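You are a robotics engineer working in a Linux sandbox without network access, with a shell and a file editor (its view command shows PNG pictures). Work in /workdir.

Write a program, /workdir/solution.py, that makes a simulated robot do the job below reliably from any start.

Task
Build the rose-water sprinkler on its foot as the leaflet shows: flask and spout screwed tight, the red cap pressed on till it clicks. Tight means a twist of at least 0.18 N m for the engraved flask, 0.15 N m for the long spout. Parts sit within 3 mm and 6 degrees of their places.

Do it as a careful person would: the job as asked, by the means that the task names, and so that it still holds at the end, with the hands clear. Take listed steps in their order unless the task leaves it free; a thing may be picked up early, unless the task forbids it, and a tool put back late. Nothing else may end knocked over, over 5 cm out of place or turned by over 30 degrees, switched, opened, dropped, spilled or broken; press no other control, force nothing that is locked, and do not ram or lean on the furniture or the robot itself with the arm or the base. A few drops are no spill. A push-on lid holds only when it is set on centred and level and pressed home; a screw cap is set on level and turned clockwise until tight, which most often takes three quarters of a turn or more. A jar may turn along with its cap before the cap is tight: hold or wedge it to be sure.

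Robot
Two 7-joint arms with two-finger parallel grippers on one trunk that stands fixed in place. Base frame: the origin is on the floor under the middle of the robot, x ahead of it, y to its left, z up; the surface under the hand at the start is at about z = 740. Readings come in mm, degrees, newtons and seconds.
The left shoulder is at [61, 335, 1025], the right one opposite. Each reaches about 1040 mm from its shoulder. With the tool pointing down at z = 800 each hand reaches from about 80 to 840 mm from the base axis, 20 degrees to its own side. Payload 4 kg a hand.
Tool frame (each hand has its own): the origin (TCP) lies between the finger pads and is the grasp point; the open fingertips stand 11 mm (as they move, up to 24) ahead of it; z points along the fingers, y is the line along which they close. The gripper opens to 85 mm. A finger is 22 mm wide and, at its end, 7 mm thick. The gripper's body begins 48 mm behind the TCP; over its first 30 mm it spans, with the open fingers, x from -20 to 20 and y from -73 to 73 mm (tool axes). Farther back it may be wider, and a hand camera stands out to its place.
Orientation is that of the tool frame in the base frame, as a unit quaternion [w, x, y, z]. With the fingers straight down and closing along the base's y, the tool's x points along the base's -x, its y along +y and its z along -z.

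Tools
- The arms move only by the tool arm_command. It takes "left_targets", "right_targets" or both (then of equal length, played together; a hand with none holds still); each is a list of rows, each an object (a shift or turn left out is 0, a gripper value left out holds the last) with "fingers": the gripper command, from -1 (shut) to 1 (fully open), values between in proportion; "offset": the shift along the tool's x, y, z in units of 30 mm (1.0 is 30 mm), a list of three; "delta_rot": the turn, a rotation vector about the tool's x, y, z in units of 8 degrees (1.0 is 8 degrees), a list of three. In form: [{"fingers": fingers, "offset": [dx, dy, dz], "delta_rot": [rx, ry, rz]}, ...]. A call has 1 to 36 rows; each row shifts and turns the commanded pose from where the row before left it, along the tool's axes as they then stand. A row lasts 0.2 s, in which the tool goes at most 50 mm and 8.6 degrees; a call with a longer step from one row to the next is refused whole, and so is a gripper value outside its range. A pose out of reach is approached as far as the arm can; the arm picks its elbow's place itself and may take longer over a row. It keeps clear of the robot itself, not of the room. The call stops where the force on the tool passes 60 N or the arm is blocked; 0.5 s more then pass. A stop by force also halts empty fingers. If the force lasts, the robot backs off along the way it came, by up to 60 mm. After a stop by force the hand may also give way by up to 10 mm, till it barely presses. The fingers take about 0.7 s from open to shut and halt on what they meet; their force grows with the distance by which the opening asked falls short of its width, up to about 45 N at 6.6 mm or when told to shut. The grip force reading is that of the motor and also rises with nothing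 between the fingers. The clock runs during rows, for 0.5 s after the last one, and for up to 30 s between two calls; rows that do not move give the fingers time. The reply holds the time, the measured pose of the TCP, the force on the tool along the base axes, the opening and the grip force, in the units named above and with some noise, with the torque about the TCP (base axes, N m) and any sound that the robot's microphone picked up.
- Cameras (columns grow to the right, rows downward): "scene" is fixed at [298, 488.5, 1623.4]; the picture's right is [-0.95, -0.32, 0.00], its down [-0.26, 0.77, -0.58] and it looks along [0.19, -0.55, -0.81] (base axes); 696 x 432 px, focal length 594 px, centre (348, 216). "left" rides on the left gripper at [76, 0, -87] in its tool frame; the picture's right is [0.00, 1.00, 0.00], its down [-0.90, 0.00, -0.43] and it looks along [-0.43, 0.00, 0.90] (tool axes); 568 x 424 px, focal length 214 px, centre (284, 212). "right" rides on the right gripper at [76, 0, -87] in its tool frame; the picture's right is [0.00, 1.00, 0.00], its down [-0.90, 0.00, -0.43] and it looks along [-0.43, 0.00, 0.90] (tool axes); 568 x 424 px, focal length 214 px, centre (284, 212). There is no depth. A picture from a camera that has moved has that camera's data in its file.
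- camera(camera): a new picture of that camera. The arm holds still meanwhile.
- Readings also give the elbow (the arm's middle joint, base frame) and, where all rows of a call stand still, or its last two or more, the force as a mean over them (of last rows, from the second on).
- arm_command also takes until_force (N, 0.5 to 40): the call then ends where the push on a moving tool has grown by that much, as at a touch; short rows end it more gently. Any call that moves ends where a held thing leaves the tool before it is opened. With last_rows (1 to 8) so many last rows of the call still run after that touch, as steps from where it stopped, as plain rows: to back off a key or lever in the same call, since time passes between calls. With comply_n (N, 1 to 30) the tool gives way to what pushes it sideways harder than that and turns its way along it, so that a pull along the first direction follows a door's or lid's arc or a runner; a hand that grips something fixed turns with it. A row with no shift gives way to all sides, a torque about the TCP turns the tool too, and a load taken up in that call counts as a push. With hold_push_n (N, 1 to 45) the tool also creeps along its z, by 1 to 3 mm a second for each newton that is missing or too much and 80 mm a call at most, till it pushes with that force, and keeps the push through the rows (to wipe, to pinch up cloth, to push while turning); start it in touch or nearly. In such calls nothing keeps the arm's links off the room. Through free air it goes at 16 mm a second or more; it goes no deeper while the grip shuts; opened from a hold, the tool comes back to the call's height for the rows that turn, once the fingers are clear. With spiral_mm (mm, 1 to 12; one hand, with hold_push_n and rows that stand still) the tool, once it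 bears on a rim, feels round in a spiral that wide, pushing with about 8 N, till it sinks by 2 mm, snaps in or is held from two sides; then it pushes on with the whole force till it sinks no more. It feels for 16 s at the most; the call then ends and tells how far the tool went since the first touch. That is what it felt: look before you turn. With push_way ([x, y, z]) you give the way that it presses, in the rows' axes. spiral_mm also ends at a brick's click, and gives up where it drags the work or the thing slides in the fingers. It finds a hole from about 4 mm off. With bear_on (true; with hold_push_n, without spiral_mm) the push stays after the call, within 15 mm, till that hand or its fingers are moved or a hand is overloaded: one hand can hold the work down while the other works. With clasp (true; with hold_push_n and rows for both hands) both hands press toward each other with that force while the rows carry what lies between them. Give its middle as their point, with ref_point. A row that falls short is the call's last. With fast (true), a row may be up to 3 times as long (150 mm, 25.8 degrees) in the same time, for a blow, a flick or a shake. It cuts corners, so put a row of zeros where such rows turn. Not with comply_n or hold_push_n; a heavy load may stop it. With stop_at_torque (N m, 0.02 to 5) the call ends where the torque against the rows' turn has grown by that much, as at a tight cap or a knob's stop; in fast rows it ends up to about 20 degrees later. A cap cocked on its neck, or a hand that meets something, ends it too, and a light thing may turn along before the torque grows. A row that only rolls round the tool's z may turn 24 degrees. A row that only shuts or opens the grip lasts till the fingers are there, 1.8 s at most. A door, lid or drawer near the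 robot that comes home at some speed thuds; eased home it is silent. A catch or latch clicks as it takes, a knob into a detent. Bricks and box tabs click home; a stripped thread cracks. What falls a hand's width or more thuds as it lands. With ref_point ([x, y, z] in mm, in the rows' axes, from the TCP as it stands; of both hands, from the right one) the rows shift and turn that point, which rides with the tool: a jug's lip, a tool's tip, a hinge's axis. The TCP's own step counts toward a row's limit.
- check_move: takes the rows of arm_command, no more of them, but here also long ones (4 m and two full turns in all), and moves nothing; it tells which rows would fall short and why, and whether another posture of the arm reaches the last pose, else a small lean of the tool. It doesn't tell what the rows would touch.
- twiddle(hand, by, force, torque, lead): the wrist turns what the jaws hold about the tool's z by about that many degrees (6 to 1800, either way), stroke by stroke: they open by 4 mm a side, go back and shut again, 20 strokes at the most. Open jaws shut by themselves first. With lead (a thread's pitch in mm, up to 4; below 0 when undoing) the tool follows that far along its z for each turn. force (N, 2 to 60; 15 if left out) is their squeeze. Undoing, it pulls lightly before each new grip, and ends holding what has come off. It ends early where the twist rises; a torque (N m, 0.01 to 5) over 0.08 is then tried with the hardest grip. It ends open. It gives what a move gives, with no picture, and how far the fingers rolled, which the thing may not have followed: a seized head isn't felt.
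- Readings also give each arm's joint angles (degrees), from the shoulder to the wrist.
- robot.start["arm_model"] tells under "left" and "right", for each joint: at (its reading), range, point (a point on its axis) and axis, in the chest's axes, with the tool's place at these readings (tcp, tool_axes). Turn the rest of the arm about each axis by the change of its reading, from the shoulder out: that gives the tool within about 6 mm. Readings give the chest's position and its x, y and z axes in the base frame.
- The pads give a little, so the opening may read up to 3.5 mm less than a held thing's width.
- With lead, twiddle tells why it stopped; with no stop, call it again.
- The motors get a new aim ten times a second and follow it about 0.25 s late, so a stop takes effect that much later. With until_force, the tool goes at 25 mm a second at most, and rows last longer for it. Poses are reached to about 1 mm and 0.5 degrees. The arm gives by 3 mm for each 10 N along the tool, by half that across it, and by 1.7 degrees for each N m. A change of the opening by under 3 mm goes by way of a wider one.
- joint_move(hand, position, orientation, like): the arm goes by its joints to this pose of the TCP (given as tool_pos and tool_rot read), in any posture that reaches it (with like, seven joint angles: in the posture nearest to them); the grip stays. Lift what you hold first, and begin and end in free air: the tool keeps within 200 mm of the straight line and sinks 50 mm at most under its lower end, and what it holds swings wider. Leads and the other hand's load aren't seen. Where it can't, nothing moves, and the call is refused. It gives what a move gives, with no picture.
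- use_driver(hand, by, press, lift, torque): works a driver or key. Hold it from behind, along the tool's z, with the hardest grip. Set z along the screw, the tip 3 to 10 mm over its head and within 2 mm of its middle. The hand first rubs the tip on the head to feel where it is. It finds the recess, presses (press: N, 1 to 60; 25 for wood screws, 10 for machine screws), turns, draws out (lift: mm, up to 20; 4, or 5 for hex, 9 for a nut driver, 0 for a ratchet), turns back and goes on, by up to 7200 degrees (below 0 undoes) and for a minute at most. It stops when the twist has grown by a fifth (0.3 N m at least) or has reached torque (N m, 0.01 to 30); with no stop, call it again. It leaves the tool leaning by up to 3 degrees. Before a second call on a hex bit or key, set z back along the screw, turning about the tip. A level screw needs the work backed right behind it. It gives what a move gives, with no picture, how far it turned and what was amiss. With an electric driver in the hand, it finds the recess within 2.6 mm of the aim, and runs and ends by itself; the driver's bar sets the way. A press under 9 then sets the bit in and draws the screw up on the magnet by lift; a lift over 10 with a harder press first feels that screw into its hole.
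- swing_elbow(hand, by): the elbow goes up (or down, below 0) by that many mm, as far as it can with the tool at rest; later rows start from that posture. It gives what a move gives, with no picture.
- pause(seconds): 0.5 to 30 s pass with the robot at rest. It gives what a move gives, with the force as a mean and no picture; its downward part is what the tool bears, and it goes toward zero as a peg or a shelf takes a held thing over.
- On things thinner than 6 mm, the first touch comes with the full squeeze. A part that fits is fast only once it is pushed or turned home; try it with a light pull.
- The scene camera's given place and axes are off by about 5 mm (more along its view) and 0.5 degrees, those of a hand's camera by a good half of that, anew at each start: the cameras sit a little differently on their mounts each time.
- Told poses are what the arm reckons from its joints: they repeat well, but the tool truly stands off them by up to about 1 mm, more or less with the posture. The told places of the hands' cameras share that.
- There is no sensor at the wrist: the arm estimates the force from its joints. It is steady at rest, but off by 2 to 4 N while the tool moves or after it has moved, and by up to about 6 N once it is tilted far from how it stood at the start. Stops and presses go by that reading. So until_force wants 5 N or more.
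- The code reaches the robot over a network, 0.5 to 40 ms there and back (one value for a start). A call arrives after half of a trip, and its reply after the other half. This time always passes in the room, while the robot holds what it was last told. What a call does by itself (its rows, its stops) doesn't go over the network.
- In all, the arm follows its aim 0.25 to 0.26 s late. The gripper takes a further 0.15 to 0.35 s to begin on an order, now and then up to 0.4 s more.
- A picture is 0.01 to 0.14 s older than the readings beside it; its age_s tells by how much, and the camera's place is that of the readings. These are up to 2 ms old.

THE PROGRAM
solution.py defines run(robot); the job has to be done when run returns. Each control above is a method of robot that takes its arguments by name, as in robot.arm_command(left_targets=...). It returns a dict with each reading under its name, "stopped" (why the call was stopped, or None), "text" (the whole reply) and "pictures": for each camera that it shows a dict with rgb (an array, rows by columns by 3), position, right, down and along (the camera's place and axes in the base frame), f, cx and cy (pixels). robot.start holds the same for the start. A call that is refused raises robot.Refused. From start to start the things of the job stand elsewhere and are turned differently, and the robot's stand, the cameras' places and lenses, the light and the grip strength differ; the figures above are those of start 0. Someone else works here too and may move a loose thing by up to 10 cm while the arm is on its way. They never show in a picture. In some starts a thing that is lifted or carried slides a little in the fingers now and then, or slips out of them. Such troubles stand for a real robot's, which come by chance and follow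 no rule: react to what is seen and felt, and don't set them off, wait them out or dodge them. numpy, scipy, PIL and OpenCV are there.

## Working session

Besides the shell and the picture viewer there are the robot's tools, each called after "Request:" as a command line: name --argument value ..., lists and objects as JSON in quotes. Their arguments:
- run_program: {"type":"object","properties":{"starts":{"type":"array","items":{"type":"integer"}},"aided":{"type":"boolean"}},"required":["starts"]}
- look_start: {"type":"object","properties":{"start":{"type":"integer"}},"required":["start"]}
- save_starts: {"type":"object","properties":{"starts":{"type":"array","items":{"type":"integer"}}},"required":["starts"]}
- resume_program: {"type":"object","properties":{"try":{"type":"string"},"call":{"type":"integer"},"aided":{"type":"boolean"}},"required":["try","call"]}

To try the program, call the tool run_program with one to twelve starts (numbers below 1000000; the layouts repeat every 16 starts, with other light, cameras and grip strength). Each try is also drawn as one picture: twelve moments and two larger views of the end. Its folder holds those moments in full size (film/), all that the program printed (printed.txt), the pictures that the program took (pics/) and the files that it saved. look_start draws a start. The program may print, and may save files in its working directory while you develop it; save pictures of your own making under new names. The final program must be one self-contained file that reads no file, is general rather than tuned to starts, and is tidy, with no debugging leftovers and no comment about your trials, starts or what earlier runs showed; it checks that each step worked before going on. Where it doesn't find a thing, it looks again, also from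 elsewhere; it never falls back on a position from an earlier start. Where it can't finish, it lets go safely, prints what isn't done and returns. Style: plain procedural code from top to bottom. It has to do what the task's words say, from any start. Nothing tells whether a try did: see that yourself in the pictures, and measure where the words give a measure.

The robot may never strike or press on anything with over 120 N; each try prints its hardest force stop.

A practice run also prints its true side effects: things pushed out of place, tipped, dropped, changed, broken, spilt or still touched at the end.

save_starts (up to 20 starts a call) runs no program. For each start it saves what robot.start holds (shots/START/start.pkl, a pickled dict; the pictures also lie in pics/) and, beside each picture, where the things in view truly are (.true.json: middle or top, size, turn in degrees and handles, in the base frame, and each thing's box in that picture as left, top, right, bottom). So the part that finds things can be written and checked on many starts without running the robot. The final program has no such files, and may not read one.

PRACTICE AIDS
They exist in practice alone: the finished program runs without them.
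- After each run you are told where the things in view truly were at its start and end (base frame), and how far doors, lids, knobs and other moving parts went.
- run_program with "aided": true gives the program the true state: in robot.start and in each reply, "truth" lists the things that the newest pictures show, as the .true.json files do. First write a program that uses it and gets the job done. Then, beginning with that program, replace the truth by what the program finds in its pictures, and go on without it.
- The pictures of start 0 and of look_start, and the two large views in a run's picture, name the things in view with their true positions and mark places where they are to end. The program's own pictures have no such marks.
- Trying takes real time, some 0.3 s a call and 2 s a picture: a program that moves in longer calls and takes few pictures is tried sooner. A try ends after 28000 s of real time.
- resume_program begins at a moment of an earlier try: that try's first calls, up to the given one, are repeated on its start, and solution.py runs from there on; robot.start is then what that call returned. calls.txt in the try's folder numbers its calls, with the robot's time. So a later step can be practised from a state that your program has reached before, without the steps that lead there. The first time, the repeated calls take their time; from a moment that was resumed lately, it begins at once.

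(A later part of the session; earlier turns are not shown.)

Request:
run_program --starts '[1000,1001,1002,1003,1004,1005,1006,1007,1010,1012,1013,1015]' --aided false

```text
start 1000: the program ran to its end; ended at 752 s after 220 calls; force stops 0; side effects: none; picture: runs/019_start1000/film.png
truly, at the start (base frame, mm): fluted cup middle [393.0, 168.0, 758.0], turned -80.0 degrees; blue ring middle [336.0, -298.0, 752.0], turned 100.0 degrees; engraved flask middle [677.0, 85.0, 763.0], turned 83.0 degrees; long spout middle [515.0, -220.0, 806.0], turned -90.0 degrees; red cap middle [419.0, 1.0, 764.0], turned -170.0 degrees; sprinkler foot middle [465.0, -70.0, 779.0], turned -90.0 degrees; red work board middle [465.0, -70.0, 751.0], turned -90.0 degrees; tumbler middle [525.0, -432.0, 769.0], turned -90.0 degrees; tumbler middle [606.0, -432.0, 769.0], turned -90.0 degrees; sprinkler leaflet middle [799.0, -164.0, 873.0], turned -78.0 degrees; tumbler middle [525.0, -513.0, 769.0], turned -90.0 degrees; tumbler middle [606.0, -513.0, 769.0], turned -90.0 degrees; unfinished tray middle [675.0, 425.0, 761.0], turned -150.0 degrees; tumbler middle [525.0, -594.0, 769.0], turned -90.0 degrees
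truly, at the end (base frame, mm): fluted cup middle [464.0, -70.0, 792.0], turned -83.0 degrees; blue ring middle [465.0, -69.0, 864.0], turned 66.0 degrees; engraved flask middle [465.0, -70.0, 838.0], turned -59.0 degrees; long spout middle [465.0, -70.0, 924.0], turned -97.0 degrees; red cap middle [465.0, -70.0, 982.0], turned -125.0 degrees; tumbler middle [525.0, -432.0, 769.0], turned -90.0 degrees; tumbler middle [525.0, -513.0, 769.0], turned -90.0 degrees; tumbler middle [525.0, -594.0, 769.0], turned -90.0 degrees; tumbler middle [606.0, -432.0, 769.0], turned -90.0 degrees; tumbler middle [606.0, -513.0, 769.0], turned -90.0 degrees; brown carton left bottom flap middle [338.0, -740.0, 748.0], turned to 0.0 degrees (shut 90.0, open 0.0); brown carton left wall middle [415.0, -740.0, 748.0], turned to 2.0 degrees (shut 90.0, open 0.0); tumbler middle [606.0, -594.0, 769.0], turned -90.0 degrees; brown carton front bottom flap middle [334.0, -770.0, 742.0], turned to 0.0 degrees (shut 90.0, open 0.0); brown carton left top flap middle [493.0, -740.0, 748.0], turned to 0.0 degrees (shut 90.0, open 0.0); brown carton middle [415.0, -770.0, 742.0], turned -90.0 degrees
truly, parts that move: brown carton left bottom flap turns from 90 (shut) to 0 (open) degrees: 0 at the start, 0 to 0 on the way, 0 at the end; brown carton left wall turns from 90 (shut) to 0 (open) degrees: 2 at the start, 2 to 2 on the way, 2 at the end; brown carton front bottom flap turns from 90 (shut) to 0 (open) degrees: 0 at the start, 0 to 0 on the way, 0 at the end; brown carton left top flap turns from 90 (shut) to 0 (open) degrees: 0 at the start, 0 to 0 on the way, 0 at the end
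The sprinkler is built.

start 1001: the program ran to its end; ended at 586 s after 164 calls; force stops 0; side effects: none; picture: runs/019_start1001/film.png
truly, at the start (base frame, mm): fluted cup middle [611.0, 30.0, 758.0], turned 85.0 degrees; blue ring middle [574.0, -60.0, 758.0], turned 32.0 degrees; engraved flask middle [426.0, 170.0, 792.0], turned 29.0 degrees; long spout middle [565.0, -120.0, 806.0], turned -90.0 degrees; red cap middle [490.0, -49.0, 764.0], turned -2.0 degrees; tumbler middle [575.0, -332.0, 769.0], turned -90.0 degrees; sprinkler foot middle [515.0, 30.0, 779.0], turned -90.0 degrees; red work board middle [515.0, 30.0, 751.0], turned -90.0 degrees; tumbler middle [656.0, -332.0, 769.0], turned -90.0 degrees; tumbler middle [575.0, -413.0, 769.0], turned -90.0 degrees; tumbler middle [656.0, -413.0, 769.0], turned -90.0 degrees; tumbler middle [575.0, -494.0, 769.0], turned -90.0 degrees; tumbler middle [656.0, -494.0, 769.0], turned -90.0 degrees; sprinkler leaflet middle [820.0, -18.0, 873.0], turned -104.0 degrees
truly, at the end (base frame, mm): blue ring middle [515.0, 30.0, 864.0], turned 65.0 degrees; engraved flask middle [515.0, 30.0, 838.0], turned 5.0 degrees; long spout middle [515.0, 30.0, 924.0], turned -98.0 degrees; red cap middle [515.0, 30.0, 982.0], turned 5.0 degrees; brown carton left bottom flap middle [388.0, -640.0, 748.0], turned to 0.0 degrees (shut 90.0, open 0.0); brown carton front bottom flap middle [384.0, -670.0, 742.0], turned to 0.0 degrees (shut 90.0, open 0.0); brown carton left wall middle [465.0, -640.0, 748.0], turned to 2.0 degrees (shut 90.0, open 0.0); tumbler middle [575.0, -494.0, 769.0], turned -90.0 degrees; tumbler middle [575.0, -413.0, 769.0], turned -90.0 degrees; brown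 carton middle [465.0, -670.0, 742.0], turned -90.0 degrees; tumbler middle [575.0, -332.0, 769.0], turned -90.0 degrees; brown carton left top flap middle [543.0, -640.0, 748.0], turned to 0.0 degrees (shut 90.0, open 0.0); brown carton front top flap middle [547.0, -670.0, 742.0], turned to 0.0 degrees (shut 90.0, open 0.0); tumbler middle [656.0, -494.0, 769.0], turned -90.0 degrees; tumbler middle [656.0, -413.0, 769.0], turned -90.0 degrees; tumbler middle [656.0, -332.0, 769.0], turned -90.0 degrees
truly, parts that move: brown carton left bottom flap turns from 90 (shut) to 0 (open) degrees: 0 at the start, 0 to 0 on the way, 0 at the end; brown carton front bottom flap turns from 90 (shut) to 0 (open) degrees: 0 at the start, 0 to 0 on the way, 0 at the end; brown carton left wall turns from 90 (shut) to 0 (open) degrees: 2 at the start, 2 to 2 on the way, 2 at the end; brown carton left top flap turns from 90 (shut) to 0 (open) degrees: 0 at the start, 0 to 0 on the way, 0 at the end; brown carton front top flap turns from 90 (shut) to 0 (open) degrees: 0 at the start, 0 to 0 on the way, 0 at the end
The sprinkler is built.

start 1002: the program ran to its end; ended at 656 s after 192 calls; force stops 0; side effects: none; picture: runs/019_start1002/film.png
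truly, at the start (base frame, mm): fluted cup middle [417.0, 272.0, 758.0], turned -64.0 degrees; blue ring middle [450.0, -115.0, 758.0], turned -92.0 degrees; engraved flask middle [621.0, 234.0, 792.0], turned -134.0 degrees; long spout middle [565.0, -70.0, 806.0], turned -90.0 degrees; red cap middle [397.0, 179.0, 764.0], turned -25.0 degrees; sprinkler foot middle [515.0, 80.0, 779.0], turned -90.0 degrees; red work board middle [515.0, 80.0, 751.0], turned -90.0 degrees; tumbler middle [575.0, -282.0, 769.0], turned -90.0 degrees; tumbler middle [656.0, -282.0, 769.0], turned -90.0 degrees; tumbler middle [575.0, -363.0, 769.0], turned -90.0 degrees; sprinkler leaflet middle [834.0, -46.0, 873.0], turned -84.0 degrees; tumbler middle [656.0, -363.0, 769.0], turned -90.0 degrees
truly, at the end (base frame, mm): blue ring middle [515.0, 80.0, 864.0], turned -111.0 degrees; engraved flask middle [515.0, 80.0, 838.0], turned 178.0 degrees; long spout middle [515.0, 80.0, 924.0], turned -95.0 degrees; red cap middle [515.0, 80.0, 982.0], turned 27.0 degrees; brown carton left bottom flap middle [388.0, -590.0, 748.0], turned to 0.0 degrees (shut 90.0, open 0.0); brown carton front bottom flap middle [384.0, -620.0, 742.0], turned to 0.0 degrees (shut 90.0, open 0.0); brown carton left wall middle [465.0, -590.0, 748.0], turned to 2.0 degrees (shut 90.0, open 0.0); brown carton middle [465.0, -620.0, 742.0], turned -90.0 degrees; tumbler middle [575.0, -444.0, 769.0], turned -90.0 degrees; brown carton left top flap middle [543.0, -590.0, 748.0], turned to 0.0 degrees (shut 90.0, open 0.0); tumbler middle [575.0, -363.0, 769.0], turned -90.0 degrees; brown carton front top flap middle [547.0, -620.0, 742.0], turned to 0.0 degrees (shut 90.0, open 0.0); brown carton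 back bottom flap middle [384.0, -760.0, 751.0], turned to 0.0 degrees (shut 90.0, open 0.0); tumbler middle [575.0, -282.0, 769.0], turned -90.0 degrees; tumbler middle [656.0, -444.0, 769.0], turned -90.0 degrees; brown carton back wall middle [465.0, -760.0, 751.0], turned to 178.0 degrees (shut 90.0, open 0.0)
truly, parts that move: brown carton left bottom flap turns from 90 (shut) to 0 (open) degrees: 0 at the start, 0 to 0 on the way, 0 at the end; brown carton front bottom flap turns from 90 (shut) to 0 (open) degrees: 0 at the start, 0 to 0 on the way, 0 at the end; brown carton left wall turns from 90 (shut) to 0 (open) degrees: 2 at the start, 2 to 2 on the way, 2 at the end; brown carton left top flap turns from 90 (shut) to 0 (open) degrees: 0 at the start, 0 to 0 on the way, 0 at the end; brown carton front top flap turns from 90 (shut) to 0 (open) degrees: 0 at the start, 0 to 0 on the way, 0 at the end; brown carton back bottom flap turns from 90 (shut) to 0 (open) degrees: 0 at the start, 0 to 0 on the way, 0 at the end; brown carton back wall turns from 90 (shut) to 0 (open) degrees: 178 at the start, 178 to 178 on the way, 178 at the end
The sprinkler is built.

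start 1003: the program ran to its end; ended at 641 s after 186 calls; force stops 0; side effects: none; picture: runs/019_start1003/film.png
truly, at the start (base frame, mm): fluted cup middle [535.0, -158.0, 758.0], turned 164.0 degrees; blue ring middle [375.0, -178.0, 758.0], turned -80.0 degrees; engraved flask middle [379.0, 146.0, 792.0], turned 1.0 degrees; long spout middle [515.0, -220.0, 806.0], turned -90.0 degrees; red cap middle [363.0, -391.0, 753.0], turned -58.0 degrees; tumbler middle [525.0, -513.0, 769.0], turned -90.0 degrees; tumbler middle [525.0, -594.0, 769.0], turned -90.0 degrees; tumbler middle [606.0, -513.0, 769.0], turned -90.0 degrees; tumbler middle [606.0, -594.0, 769.0], turned -90.0 degrees; tumbler middle [525.0, -432.0, 769.0], turned -90.0 degrees; tumbler middle [606.0, -432.0, 769.0], turned -90.0 degrees; shipping label middle [643.0, -720.0, 815.0], turned -90.0 degrees; brown carton left top flap middle [493.0, -740.0, 748.0], turned to 0.0 degrees (shut 90.0, open 0.0); label feeder middle [676.0, -720.0, 777.0], turned -90.0 degrees; brown carton left wall middle [415.0, -740.0, 748.0], turned to 2.0 degrees (shut 90.0, open 0.0); brown carton front top flap middle [497.0, -770.0, 742.0], turned to 0.0 degrees (shut 90.0, open 0.0)
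truly, at the end (base frame, mm): fluted cup middle [465.0, -70.0, 792.0], turned 177.0 degrees; blue ring middle [466.0, -70.0, 864.0], turned -83.0 degrees; engraved flask middle [465.0, -70.0, 838.0], turned -24.0 degrees; long spout middle [465.0, -70.0, 924.0], turned -95.0 degrees; red cap middle [465.0, -70.0, 982.0], turned 30.0 degrees; tumbler middle [525.0, -432.0, 769.0], turned -90.0 degrees; tumbler middle [525.0, -513.0, 769.0], turned -90.0 degrees; tumbler middle [525.0, -594.0, 769.0], turned -90.0 degrees; tumbler middle [606.0, -432.0, 769.0], turned -90.0 degrees; tumbler middle [606.0, -513.0, 769.0], turned -90.0 degrees; brown carton left bottom flap middle [338.0, -740.0, 748.0], turned to 0.0 degrees (shut 90.0, open 0.0); brown carton left wall middle [415.0, -740.0, 748.0], turned to 2.0 degrees (shut 90.0, open 0.0); tumbler middle [606.0, -594.0, 769.0], turned -90.0 degrees; brown carton front bottom flap middle [334.0, -770.0, 742.0], turned to 0.0 degrees (shut 90.0, open 0.0); brown carton left top flap middle [493.0, -740.0, 748.0], turned to 0.0 degrees (shut 90.0, open 0.0); brown carton middle [415.0, -770.0, 742.0], turned -90.0 degrees
truly, parts that move: brown carton left top flap turns from 90 (shut) to 0 (open) degrees: 0 at the start, 0 to 0 on the way, 0 at the end; brown carton left wall turns from 90 (shut) to 0 (open) degrees: 2 at the start, 2 to 2 on the way, 2 at the end; brown carton front top flap turns from 90 (shut) to 0 (open) degrees: 0 at the start, 0 to 0 on the way, 0 at the end; brown carton left bottom flap turns from 90 (shut) to 0 (open) degrees: 0 at the start, 0 to 0 on the way, 0 at the end; brown carton front bottom flap turns from 90 (shut) to 0 (open) degrees: 0 at the start, 0 to 0 on the way, 0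 at the end
The sprinkler is built.

start 1004: the program ran to its end; ended at 618 s after 175 calls; force stops 0; side effects: none; picture: runs/019_start1004/film.png
truly, at the start (base frame, mm): fluted cup middle [702.0, 75.0, 750.0], turned -175.0 degrees; blue ring middle [467.0, -275.0, 758.0], turned 151.0 degrees; engraved flask middle [670.0, -1.0, 792.0], turned -180.0 degrees; long spout middle [615.0, -220.0, 806.0], turned -90.0 degrees; red cap middle [554.0, -182.0, 764.0], turned -81.0 degrees; sprinkler foot middle [565.0, -70.0, 779.0], turned -90.0 degrees; tumbler middle [625.0, -432.0, 769.0], turned -90.0 degrees; red work board middle [565.0, -70.0, 751.0], turned -90.0 degrees; tumbler middle [706.0, -432.0, 769.0], turned -90.0 degrees; tumbler middle [625.0, -513.0, 769.0], turned -90.0 degrees; tumbler middle [706.0, -513.0, 769.0], turned -90.0 degrees; sprinkler leaflet middle [866.0, -163.0, 873.0], turned -93.0 degrees
truly, at the end (base frame, mm): fluted cup middle [565.0, -71.0, 792.0], turned 130.0 degrees; blue ring middle [565.0, -70.0, 864.0], turned 178.0 degrees; engraved flask middle [565.0, -70.0, 838.0], turned 157.0 degrees; red cap middle [565.0, -70.0, 982.0], turned -111.0 degrees; tumbler middle [625.0, -432.0, 769.0], turned -90.0 degrees; tumbler middle [625.0, -513.0, 769.0], turned -90.0 degrees; brown carton left bottom flap middle [438.0, -740.0, 748.0], turned to 0.0 degrees (shut 90.0, open 0.0); brown carton front bottom flap middle [434.0, -770.0, 742.0], turned to 0.0 degrees (shut 90.0, open 0.0); brown carton left wall middle [515.0, -740.0, 748.0], turned to 2.0 degrees (shut 90.0, open 0.0); brown carton middle [515.0, -770.0, 742.0], turned -90.0 degrees
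truly, parts that move: brown carton left bottom flap turns from 90 (shut) to 0 (open) degrees: 0 at the start, 0 to 0 on the way, 0 at the end; brown carton front bottom flap turns from 90 (shut) to 0 (open) degrees: 0 at the start, 0 to 0 on the way, 0 at the end; brown carton left wall turns from 90 (shut) to 0 (open) degrees: 2 at the start, 2 to 2 on the way, 2 at the end
The sprinkler is built.

start 1005: the program ran to its end; ended at 615 s after 182 calls; force stops 0; side effects: none; picture: runs/019_start1005/film.png
truly, at the start (base frame, mm): fluted cup middle [366.0, -102.0, 758.0], turned 54.0 degrees; blue ring middle [549.0, -111.0, 758.0], turned -149.0 degrees; engraved flask middle [545.0, 63.0, 792.0], turned -109.0 degrees; long spout middle [515.0, -220.0, 806.0], turned -90.0 degrees; red cap middle [348.0, 15.0, 764.0], turned 73.0 degrees; tumbler middle [525.0, -432.0, 769.0], turned -90.0 degrees; tumbler middle [606.0, -432.0, 769.0], turned -90.0 degrees; tumbler middle [525.0, -513.0, 769.0], turned -90.0 degrees; tumbler middle [606.0, -513.0, 769.0], turned -90.0 degrees; sprinkler foot middle [465.0, -70.0, 779.0], turned -90.0 degrees; tumbler middle [525.0, -594.0, 769.0], turned -90.0 degrees; red work board middle [465.0, -70.0, 751.0], turned -90.0 degrees; sprinkler leaflet middle [786.0, -187.0, 873.0], turned -80.0 degrees; tumbler middle [606.0, -594.0, 769.0], turned -90.0 degrees; unfinished tray middle [675.0, 425.0, 761.0], turned -150.0 degrees; shipping label middle [643.0, -720.0, 815.0], turned -90.0 degrees
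truly, at the end (base frame, mm): fluted cup middle [465.0, -70.0, 792.0], turned 7.0 degrees; blue ring middle [466.0, -70.0, 864.0], turned -123.0 degrees; engraved flask middle [465.0, -70.0, 838.0], turned -146.0 degrees; long spout middle [465.0, -70.0, 924.0], turned -90.0 degrees; red cap middle [465.0, -70.0, 982.0], turned 31.0 degrees; tumbler middle [525.0, -432.0, 769.0], turned -90.0 degrees; tumbler middle [525.0, -513.0, 769.0], turned -90.0 degrees; tumbler middle [525.0, -594.0, 769.0], turned -90.0 degrees; tumbler middle [606.0, -432.0, 769.0], turned -90.0 degrees; tumbler middle [606.0, -513.0, 769.0], turned -90.0 degrees; brown carton left bottom flap middle [338.0, -740.0, 748.0], turned to 0.0 degrees (shut 90.0, open 0.0); brown carton left wall middle [415.0, -740.0, 748.0], turned to 2.0 degrees (shut 90.0, open 0.0); tumbler middle [606.0, -594.0, 769.0], turned -90.0 degrees; brown carton front bottom flap middle [334.0, -770.0, 742.0], turned to 0.0 degrees (shut 90.0, open 0.0); brown carton left top flap middle [493.0, -740.0, 748.0], turned to 0.0 degrees (shut 90.0, open 0.0); brown carton middle [415.0, -770.0, 742.0], turned -90.0 degrees
truly, parts that move: brown carton left bottom flap turns from 90 (shut) to 0 (open) degrees: 0 at the start, 0 to 0 on the way, 0 at the end; brown carton left wall turns from 90 (shut) to 0 (open) degrees: 2 at the start, 2 to 2 on the way, 2 at the end; brown carton front bottom flap turns from 90 (shut) to 0 (open) degrees: 0 at the start, 0 to 0 on the way, 0 at the end; brown carton left top flap turns from 90 (shut) to 0 (open) degrees: 0 at the start, 0 to 0 on the way, 0 at the end
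The sprinkler is built.

start 1006: the program ran to its end; ended at 621 s after 174 calls; force stops 0; side effects: none; picture: runs/019_start1006/film.png
truly, at the start (base frame, mm): fluted cup middle [624.0, 31.0, 746.0], turned -108.0 degrees; blue ring middle [505.0, -204.0, 758.0], turned -129.0 degrees; engraved flask middle [351.0, 54.0, 792.0], turned 107.0 degrees; long spout middle [515.0, -120.0, 806.0], turned -90.0 degrees; red cap middle [603.0, -33.0, 752.0], turned 52.0 degrees; tumbler middle [525.0, -332.0, 769.0], turned -90.0 degrees; sprinkler foot middle [465.0, 30.0, 779.0], turned -90.0 degrees; red work board middle [465.0, 30.0, 751.0], turned -90.0 degrees; tumbler middle [606.0, -332.0, 769.0], turned -90.0 degrees; tumbler middle [525.0, -413.0, 769.0], turned -90.0 degrees; tumbler middle [606.0, -413.0, 769.0], turned -90.0 degrees; sprinkler leaflet middle [793.0, -3.0, 873.0], turned -90.0 degrees; tumbler middle [525.0, -494.0, 769.0], turned -90.0 degrees; tumbler middle [606.0, -494.0, 769.0], turned -90.0 degrees
truly, at the end (base frame, mm): blue ring middle [465.0, 30.0, 864.0], turned -132.0 degrees; engraved flask middle [465.0, 30.0, 838.0], turned 96.0 degrees; long spout middle [465.0, 30.0, 924.0], turned -91.0 degrees; red cap middle [465.0, 30.0, 982.0], turned 82.0 degrees; brown carton left bottom flap middle [338.0, -640.0, 748.0], turned to 0.0 degrees (shut 90.0, open 0.0); tumbler middle [525.0, -494.0, 769.0], turned -90.0 degrees; tumbler middle [525.0, -413.0, 769.0], turned -90.0 degrees; brown carton left wall middle [415.0, -640.0, 748.0], turned to 2.0 degrees (shut 90.0, open 0.0); brown carton front bottom flap middle [334.0, -670.0, 742.0], turned to 0.0 degrees (shut 90.0, open 0.0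); tumbler middle [525.0, -332.0, 769.0], turned -90.0 degrees; brown carton middle [415.0, -670.0, 742.0], turned -90.0 degrees; brown carton left top flap middle [493.0, -640.0, 748.0], turned to 0.0 degrees (shut 90.0, open 0.0); tumbler middle [606.0, -494.0, 769.0], turned -90.0 degrees; tumbler middle [606.0, -413.0, 769.0], turned -90.0 degrees; brown carton front top flap middle [497.0, -670.0, 742.0], turned to 0.0 degrees (shut 90.0, open 0.0); tumbler middle [606.0, -332.0, 769.0], turned -90.0 degrees
truly, parts that move: brown carton left bottom flap turns from 90 (shut) to 0 (open) degrees: 0 at the start, 0 to 0 on the way, 0 at the end; brown carton left wall turns from 90 (shut) to 0 (open) degrees: 2 at the start, 2 to 2 on the way, 2 at the end; brown carton front bottom flap turns from 90 (shut) to 0 (open) degrees: 0 at the start, 0 to 0 on the way, 0 at the end; brown carton left top flap turns from 90 (shut) to 0 (open) degrees: 0 at the start, 0 to 0 on the way, 0 at the end; brown carton front top flap turns from 90 (shut) to 0 (open) degrees: 0 at the start, 0 to 0 on the way, 0 at the end
The sprinkler is built.

start 1007: the program ran to its end; ended at 584 s after 160 calls; force stops 0; side effects: none; picture: runs/019_start1007/film.png
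truly, at the start (base frame, mm): fluted cup middle [646.0, 139.0, 758.0], turned -105.0 degrees; blue ring middle [663.0, -269.0, 746.0], turned 114.0 degrees; engraved flask middle [485.0, 114.0, 792.0], turned 70.0 degrees; long spout middle [615.0, -120.0, 806.0], turned -90.0 degrees; red cap middle [706.0, -97.0, 752.0], turned -179.0 degrees; tumbler middle [625.0, -332.0, 769.0], turned -90.0 degrees; sprinkler foot middle [565.0, 30.0, 779.0], turned -90.0 degrees; tumbler middle [625.0, -413.0, 769.0], turned -90.0 degrees; red work board middle [565.0, 30.0, 751.0], turned -90.0 degrees; tumbler middle [706.0, -332.0, 769.0], turned -90.0 degrees; tumbler middle [706.0, -413.0, 769.0], turned -90.0 degrees; tumbler middle [625.0, -494.0, 769.0], turned -90.0 degrees; tumbler middle [706.0, -494.0, 769.0], turned -90.0 degrees
truly, at the end (base frame, mm): blue ring middle [565.0, 31.0, 864.0], turned 130.0 degrees; engraved flask middle [565.0, 30.0, 838.0], turned 47.0 degrees; long spout middle [565.0, 30.0, 924.0], turned -97.0 degrees; red cap middle [565.0, 30.0, 982.0], turned 166.0 degrees; brown carton left bottom flap middle [438.0, -640.0, 748.0], turned to 0.0 degrees (shut 90.0, open 0.0); brown carton front bottom flap middle [434.0, -670.0, 742.0], turned to 0.0 degrees (shut 90.0, open 0.0); brown carton left wall middle [515.0, -640.0, 748.0], turned to 2.0 degrees (shut 90.0, open 0.0); brown carton middle [515.0, -670.0, 742.0], turned -90.0 degrees; tumbler middle [625.0, -494.0, 769.0], turned -90.0 degrees; tumbler middle [625.0, -413.0, 769.0], turned -90.0 degrees; tumbler middle [625.0, -332.0, 769.0], turned -90.0 degrees; brown carton left top flap middle [593.0, -640.0, 748.0], turned to 0.0 degrees (shut 90.0, open 0.0); brown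 carton front top flap middle [597.0, -670.0, 742.0], turned to 0.0 degrees (shut 90.0, open 0.0); brown carton back bottom flap middle [434.0, -810.0, 751.0], turned to 0.0 degrees (shut 90.0, open 0.0)
truly, parts that move: brown carton left bottom flap turns from 90 (shut) to 0 (open) degrees: 0 at the start, 0 to 0 on the way, 0 at the end; brown carton front bottom flap turns from 90 (shut) to 0 (open) degrees: 0 at the start, 0 to 0 on the way, 0 at the end; brown carton left wall turns from 90 (shut) to 0 (open) degrees: 2 at the start, 2 to 2 on the way, 2 at the end; brown carton left top flap turns from 90 (shut) to 0 (open) degrees: 0 at the start, 0 to 0 on the way, 0 at the end; brown carton front top flap turns from 90 (shut) to 0 (open) degrees: 0 at the start, 0 to 0 on the way, 0 at the end; brown carton back bottom flap turns from 90 (shut) to 0 (open) degrees: 0 at the start, 0 to 0 on the way, 0 at the end
The sprinkler is built.

start 1010: the program ran to its end; ended at 866 s after 272 calls; force stops 0; side effects: none; picture: runs/019_start1010/film.png
truly, at the start (base frame, mm): fluted cup middle [530.0, 239.0, 758.0], turned -122.0 degrees; blue ring middle [594.0, -198.0, 758.0], turned -14.0 degrees; engraved flask middle [693.0, 134.0, 769.0], turned 95.0 degrees; long spout middle [565.0, -120.0, 806.0], turned -90.0 degrees; red cap middle [691.0, -115.0, 752.0], turned 73.0 degrees; sprinkler foot middle [515.0, 30.0, 779.0], turned -90.0 degrees; red work board middle [515.0, 30.0, 751.0], turned -90.0 degrees; tumbler middle [575.0, -332.0, 769.0], turned -90.0 degrees; sprinkler leaflet middle [827.0, 30.0, 873.0], turned -88.0 degrees; tumbler middle [656.0, -332.0, 769.0], turned -90.0 degrees; tumbler middle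 [575.0, -413.0, 769.0], turned -90.0 degrees
truly, at the end (base frame, mm): fluted cup middle [515.0, 31.0, 792.0], turned -140.0 degrees; blue ring middle [515.0, 30.0, 864.0], turned -2.0 degrees; engraved flask middle [515.0, 30.0, 838.0], turned -7.0 degrees; long spout middle [515.0, 30.0, 924.0], turned -98.0 degrees; red cap middle [515.0, 30.0, 982.0], turned -41.0 degrees; brown carton left bottom flap middle [388.0, -640.0, 748.0], turned to 0.0 degrees (shut 90.0, open 0.0); brown carton front bottom flap middle [384.0, -670.0, 742.0], turned to 0.0 degrees (shut 90.0, open 0.0); brown carton left wall middle [465.0, -640.0, 748.0], turned to 2.0 degrees (shut 90.0, open 0.0); tumbler middle [575.0, -494.0, 769.0], turned -90.0 degrees; tumbler middle [575.0, -413.0, 769.0], turned -90.0 degrees; brown carton middle [465.0, -670.0, 742.0], turned -90.0 degrees; tumbler middle [575.0, -332.0, 769.0], turned -90.0 degrees; brown carton left top flap middle [543.0, -640.0, 748.0], turned to 0.0 degrees (shut 90.0, open 0.0); brown carton front top flap middle [547.0, -670.0, 742.0], turned to 0.0 degrees (shut 90.0, open 0.0); tumbler middle [656.0, -494.0, 769.0], turned -90.0 degrees; tumbler middle [656.0, -413.0, 769.0], turned -90.0 degrees
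truly, parts that move: brown carton left bottom flap turns from 90 (shut) to 0 (open) degrees: 0 at the start, 0 to 0 on the way, 0 at the end; brown carton front bottom flap turns from 90 (shut) to 0 (open) degrees: 0 at the start, 0 to 0 on the way, 0 at the end; brown carton left wall turns from 90 (shut) to 0 (open) degrees: 2 at the start, 2 to 2 on the way, 2 at the end; brown carton left top flap turns from 90 (shut) to 0 (open) degrees: 0 at the start, 0 to 0 on the way, 0 at the end; brown carton front top flap turns from 90 (shut) to 0 (open) degrees: 0 at the start, 0 to 0 on the way, 0 at the end
The sprinkler is built.

start 1012: the program ran to its end; ended at 609 s after 176 calls; force stops 0; side effects: none; picture: runs/019_start1012/film.png
truly, at the start (base frame, mm): fluted cup middle [360.0, -142.0, 758.0], turned 58.0 degrees; blue ring middle [511.0, -31.0, 758.0], turned -93.0 degrees; engraved flask middle [498.0, 75.0, 792.0], turned 36.0 degrees; long spout middle [465.0, -220.0, 806.0], turned -90.0 degrees; red cap middle [593.0, -88.0, 752.0], turned 92.0 degrees; sprinkler foot middle [415.0, -70.0, 779.0], turned -90.0 degrees; tumbler middle [475.0, -432.0, 769.0], turned -90.0 degrees; red work board middle [415.0, -70.0, 751.0], turned -90.0 degrees; tumbler middle [556.0, -432.0, 769.0], turned -90.0 degrees; sprinkler leaflet middle [748.0, -98.0, 873.0], turned -70.0 degrees; tumbler middle [475.0, -513.0, 769.0], turned -90.0 degrees; tumbler middle [556.0, -513.0, 769.0], turned -90.0 degrees; tumbler middle [475.0, -594.0, 769.0], turned -90.0 degrees
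truly, at the end (base frame, mm): fluted cup middle [414.0, -70.0, 792.0], turned 56.0 degrees; blue ring middle [415.0, -71.0, 864.0], turned -81.0 degrees; engraved flask middle [415.0, -70.0, 838.0], turned -1.0 degrees; long spout middle [415.0, -70.0, 924.0], turned -96.0 degrees; red cap middle [415.0, -70.0, 982.0], turned 94.0 degrees; tumbler middle [475.0, -432.0, 769.0], turned -90.0 degrees; tumbler middle [475.0, -513.0, 769.0], turned -90.0 degrees; tumbler middle [475.0, -594.0, 769.0], turned -90.0 degrees; tumbler middle [556.0, -432.0, 769.0], turned -90.0 degrees; tumbler middle [556.0, -513.0, 769.0], turned -90.0 degrees; tumbler middle [556.0, -594.0, 769.0], turned -90.0 degrees; brown carton left wall middle [365.0, -740.0, 748.0], turned to 2.0 degrees (shut 90.0, open 0.0); brown carton left bottom flap middle [288.0, -740.0, 748.0], turned to 0.0 degrees (shut 90.0, open 0.0); brown carton left top flap middle [443.0, -740.0, 748.0], turned to 0.0 degrees (shut 90.0, open 0.0); unfinished tray middle [625.0, 425.0, 761.0], turned -150.0 degrees; brown carton middle [365.0, -770.0, 742.0], turned -90.0 degrees
truly, parts that move: brown carton left wall turns from 90 (shut) to 0 (open) degrees: 2 at the start, 2 to 2 on the way, 2 at the end; brown carton left bottom flap turns from 90 (shut) to 0 (open) degrees: 0 at the start, 0 to 0 on the way, 0 at the end; brown carton left top flap turns from 90 (shut) to 0 (open) degrees: 0 at the start, 0 to 0 on the way, 0 at the end
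The sprinkler is built.

start 1013: the program ran to its end; ended at 650 s after 191 calls; force stops 0; side effects: none; picture: runs/019_start1013/film.png
truly, at the start (base frame, mm): fluted cup middle [382.0, 253.0, 758.0], turned -53.0 degrees; blue ring middle [538.0, -26.0, 758.0], turned 108.0 degrees; engraved flask middle [675.0, 74.0, 766.0], turned -87.0 degrees; long spout middle [515.0, -70.0, 806.0], turned -90.0 degrees; red cap middle [525.0, -175.0, 764.0], turned -83.0 degrees; tumbler middle [525.0, -282.0, 769.0], turned -90.0 degrees; tumbler middle [606.0, -282.0, 769.0], turned -90.0 degrees; sprinkler foot middle [465.0, 80.0, 779.0], turned -90.0 degrees; tumbler middle [525.0, -363.0, 769.0], turned -90.0 degrees; red work board middle [465.0, 80.0, 751.0], turned -90.0 degrees; tumbler middle [606.0, -363.0, 769.0], turned -90.0 degrees; tumbler middle [525.0, -444.0, 769.0], turned -90.0 degrees; tumbler middle [606.0, -444.0, 769.0], turned -90.0 degrees; sprinkler leaflet middle [804.0, 107.0, 873.0], turned -88.0 degrees
truly, at the end (base frame, mm): blue ring middle [465.0, 81.0, 864.0], turned 105.0 degrees; engraved flask middle [465.0, 80.0, 838.0], turned 96.0 degrees; long spout middle [465.0, 80.0, 924.0], turned -91.0 degrees; red cap middle [465.0, 80.0, 982.0], turned -69.0 degrees; brown carton left bottom flap middle [338.0, -590.0, 748.0], turned to 0.0 degrees (shut 90.0, open 0.0); brown carton left wall middle [415.0, -590.0, 748.0], turned to 2.0 degrees (shut 90.0, open 0.0); brown carton front bottom flap middle [334.0, -620.0, 742.0], turned to 0.0 degrees (shut 90.0, open 0.0); tumbler middle [525.0, -444.0, 769.0], turned -90.0 degrees; brown carton middle [415.0, -620.0, 742.0], turned -90.0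 degrees; tumbler middle [525.0, -363.0, 769.0], turned -90.0 degrees; brown carton left top flap middle [492.0, -590.0, 748.0], turned to 0.0 degrees (shut 90.0, open 0.0); brown carton front top flap middle [496.0, -620.0, 742.0], turned to 0.0 degrees (shut 90.0, open 0.0); tumbler middle [525.0, -282.0, 769.0], turned -90.0 degrees; tumbler middle [606.0, -444.0, 769.0], turned -90.0 degrees; shipping label middle [643.0, -570.0, 815.0], turned -90.0 degrees; tumbler middle [606.0, -363.0, 769.0], turned -90.0 degrees
truly, parts that move: brown carton left bottom flap turns from 90 (shut) to 0 (open) degrees: 0 at the start, 0 to 0 on the way, 0 at the end; brown carton left wall turns from 90 (shut) to 0 (open) degrees: 2 at the start, 2 to 2 on the way, 2 at the end; brown carton front bottom flap turns from 90 (shut) to 0 (open) degrees: 0 at the start, 0 to 0 on the way, 0 at the end; brown carton left top flap turns from 90 (shut) to 0 (open) degrees: 0 at the start, 0 to 0 on the way, 0 at the end; brown carton front top flap turns from 90 (shut) to 0 (open) degrees: 0 at the start, 0 to 0 on the way, 0 at the end
The sprinkler is built.

start 1015: the program ran to its end; ended at 695 s after 209 calls; force stops 0; side effects: none; picture: runs/019_start1015/film.png
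truly, at the start (base frame, mm): fluted cup middle [553.0, 143.0, 758.0], turned 89.0 degrees; blue ring middle [668.0, -29.0, 746.0], turned -143.0 degrees; engraved flask middle [696.0, -213.0, 767.0], turned 91.0 degrees; long spout middle [565.0, -220.0, 806.0], turned -90.0 degrees; red cap middle [425.0, -62.0, 764.0], turned -91.0 degrees; tumbler middle [575.0, -432.0, 769.0], turned -90.0 degrees; tumbler middle [656.0, -432.0, 769.0], turned -90.0 degrees; tumbler middle [575.0, -513.0, 769.0], turned -90.0 degrees; tumbler middle [656.0, -513.0, 769.0], turned -90.0 degrees; sprinkler foot middle [515.0, -70.0, 779.0], turned -90.0 degrees; tumbler middle [575.0, -594.0, 769.0], turned -90.0 degrees; red work board middle [515.0, -70.0, 751.0], turned -90.0 degrees; tumbler middle [656.0, -594.0, 769.0], turned -90.0 degrees
truly, at the end (base frame, mm): fluted cup middle [515.0, -71.0, 792.0], turned 57.0 degrees; blue ring middle [515.0, -70.0, 864.0], turned -114.0 degrees; engraved flask middle [515.0, -70.0, 838.0], turned -151.0 degrees; long spout middle [515.0, -70.0, 924.0], turned -94.0 degrees; red cap middle [515.0, -70.0, 982.0], turned -106.0 degrees; tumbler middle [575.0, -432.0, 769.0], turned -90.0 degrees; tumbler middle [575.0, -513.0, 769.0], turned -90.0 degrees; tumbler middle [575.0, -594.0, 769.0], turned -90.0 degrees; brown carton left bottom flap middle [388.0, -740.0, 748.0], turned to 0.0 degrees (shut 90.0, open 0.0); brown carton left wall middle [465.0, -740.0, 748.0], turned to 2.0 degrees (shut 90.0, open 0.0); brown carton front bottom flap middle [384.0, -770.0, 742.0], turned to 0.0 degrees (shut 90.0, open 0.0); tumbler middle [656.0, -432.0, 769.0], turned -90.0 degrees; tumbler middle [656.0, -513.0, 769.0],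 turned -90.0 degrees; brown carton middle [465.0, -770.0, 742.0], turned -90.0 degrees; tumbler middle [656.0, -594.0, 769.0], turned -90.0 degrees; brown carton left top flap middle [543.0, -740.0, 748.0], turned to 0.0 degrees (shut 90.0, open 0.0)
truly, parts that move: brown carton left bottom flap turns from 90 (shut) to 0 (open) degrees: 0 at the start, 0 to 0 on the way, 0 at the end; brown carton left wall turns from 90 (shut) to 0 (open) degrees: 2 at the start, 2 to 2 on the way, 2 at the end; brown carton front bottom flap turns from 90 (shut) to 0 (open) degrees: 0 at the start, 0 to 0 on the way, 0 at the end; brown carton left top flap turns from 90 (shut) to 0 (open) degrees: 0 at the start, 0 to 0 on the way, 0 at the end
The sprinkler is built.
```

```bash
cd /workdir; ls runs/019_start1004 runs/019_start1004/film; head -c 1500 runs/019_start1004/calls.txt
```

```text
runs/019_start1004:
calls.txt
film
film.png
pics
printed.txt
solution.py

runs/019_start1004/film:
00_0s.png
01_24s.png
02_63s.png
03_92s.png
04_134s.png
05_163s.png
06_198s.png
07_237s.png
08_358s.png
09_421s.png
10_536s.png
11_618s.png
1 5.7 s joint_move
2 7.2 s joint_move
3 7.2 s camera
4 16.4 s joint_move
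5 16.5 s camera
6 24.4 s joint_move
7 24.4 s camera
8 26.2 s joint_move
9 26.2 s camera
10 33.2 s joint_move
11 33.2 s camera
12 40.2 s joint_move
13 40.2 s camera
14 63.1 s joint_move
15 65.4 s joint_move
16 65.4 s camera
17 74.8 s joint_move
18 74.9 s camera
19 82.8 s joint_move
20 82.8 s camera
21 84.5 s joint_move
22 84.5 s camera
23 91.5 s joint_move
24 91.6 s camera
25 98.6 s joint_move
26 98.6 s camera
27 122.3 s joint_move
28 126.6 s joint_move
29 126.6 s camera
30 133.6 s joint_move
31 133.7 s camera
32 144.4 s arm_command
33 150.8 s joint_move
34 151.7 s arm_command
35 153.8 s arm_command
36 155.7 s arm_command
37 155.7 s camera
38 156.8 s arm_command
39 162.9 s arm_command
40 165.5 s arm_command
41 166.7 s arm_command
42 167.6 s arm_command
43 168.9 s arm_command
44 170.6 s joint_move
45 170.6 s camera
46 177.6 s joint_move
47 177.7 s camera
48 184.8 s arm_command
49 186.0 s joint_move
50 187.9 s arm_command
51 189.7 s arm_command
52 189.8 s camera
53 190.8 s arm_command
54 197.4 s arm_command
55 197.4 s camera
56 198.5 s arm_command
57 201.8 s arm_command
58 202.9 s arm_command
59 203.9 s arm_command
60 205.0 s joint_move
61 205.0 s camera
62 212.7 s joint_move
63 218.0 s joint_move
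64 218.0 s camera
65 225.0 s joint_move
66 225.0 s camera
67 230.7 s arm_command
68 231.8 s joint_move
69 235.7 s arm_command
70 237.4 s arm_command
71 237.4 s camera
72 238.5 s arm_command
73 244.6 s arm_command
```

View /workdir/runs/019_start1004/film.png

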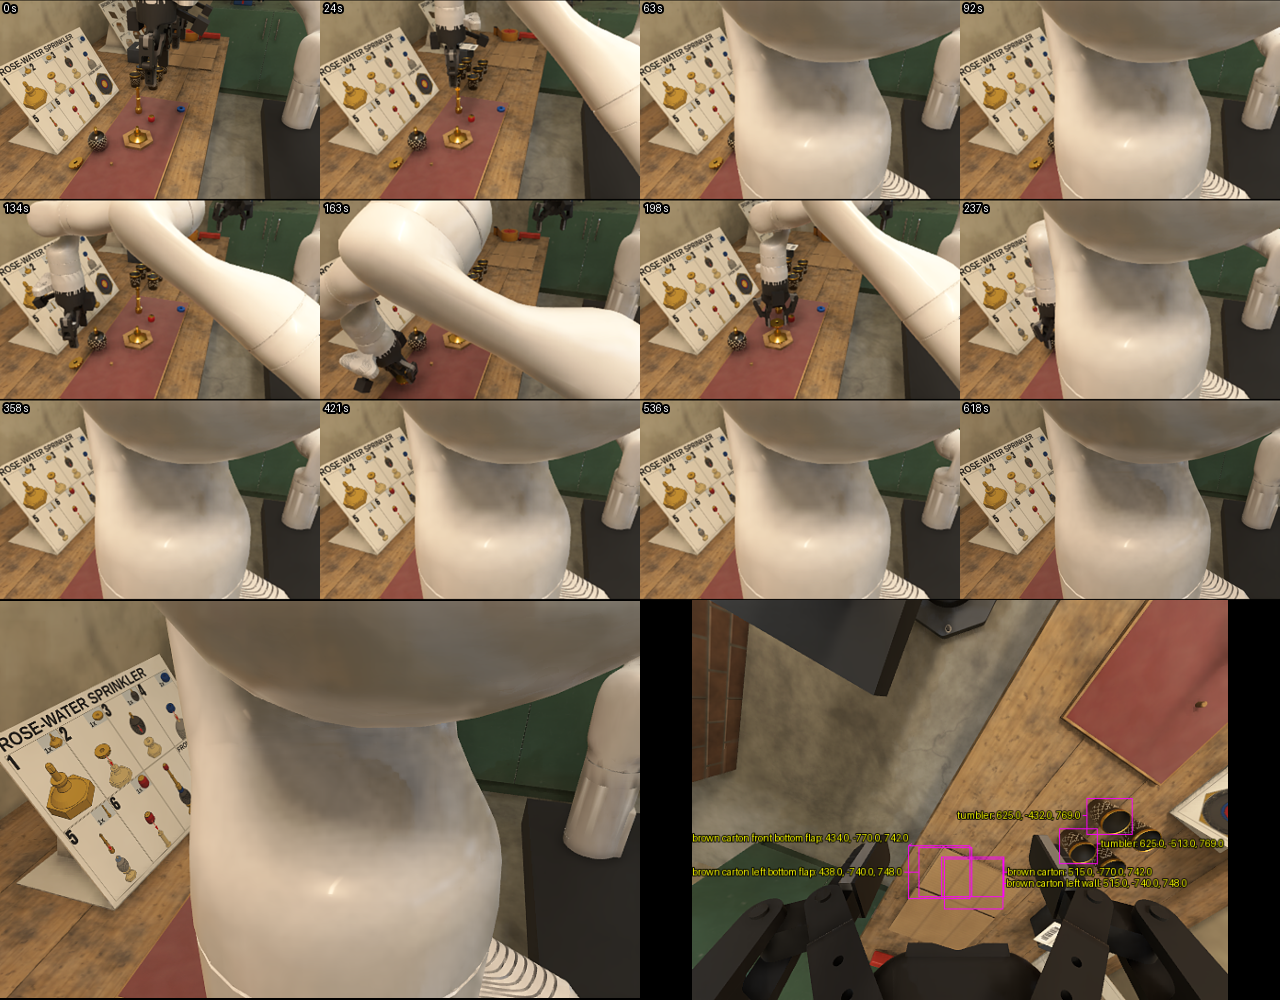

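```bash
cd /workdir && cmp solution.py final_v1.py && echo same && ls runs | tail -15 && for s in 1000 1004 1010; do echo == $s; ls runs/019_start$s/pics | tail -8; tail -12 runs/019_start$s/calls.txt; done
```

```text
same
018_start89
018_start90
018_start93
019_start1000
019_start1001
019_start1002
019_start1003
019_start1004
019_start1005
019_start1006
019_start1007
019_start1010
019_start1012
019_start1013
019_start1015
== 1000
234_left.json
234_left.png
241_left.json
241_left.png
246_left.json
246_left.png
254_left.json
254_left.png
209 736.8 s arm_command
210 737.9 s arm_command
211 737.9 s camera
212 739.2 s arm_command
213 741.3 s arm_command
214 742.9 s arm_command
215 744.6 s arm_command
216 745.7 s arm_command
217 747.2 s arm_command
218 748.3 s joint_move
219 748.3 s camera
220 751.9 s joint_move
== 1004
189_right.json
189_right.png
194_right.json
194_right.png
198_right.json
198_right.png
206_right.json
206_right.png
164 586.8 s arm_command
165 597.3 s arm_command
166 597.4 s camera
167 598.7 s arm_command
168 600.9 s arm_command
169 602.4 s arm_command
170 604.1 s arm_command
171 605.3 s arm_command
172 606.6 s arm_command
173 607.8 s joint_move
174 607.8 s camera
175 617.9 s joint_move
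== 1010
295_right.json
295_right.png
299_right.json
299_right.png
303_right.json
303_right.png
311_right.json
311_right.png
261 850.3 s arm_command
262 851.5 s arm_command
263 851.5 s camera
264 852.8 s arm_command
265 854.7 s arm_command
266 856.2 s arm_command
267 857.8 s arm_command
268 858.9 s arm_command
269 860.5 s arm_command
270 861.7 s joint_move
271 861.7 s camera
272 865.5 s joint_move
```

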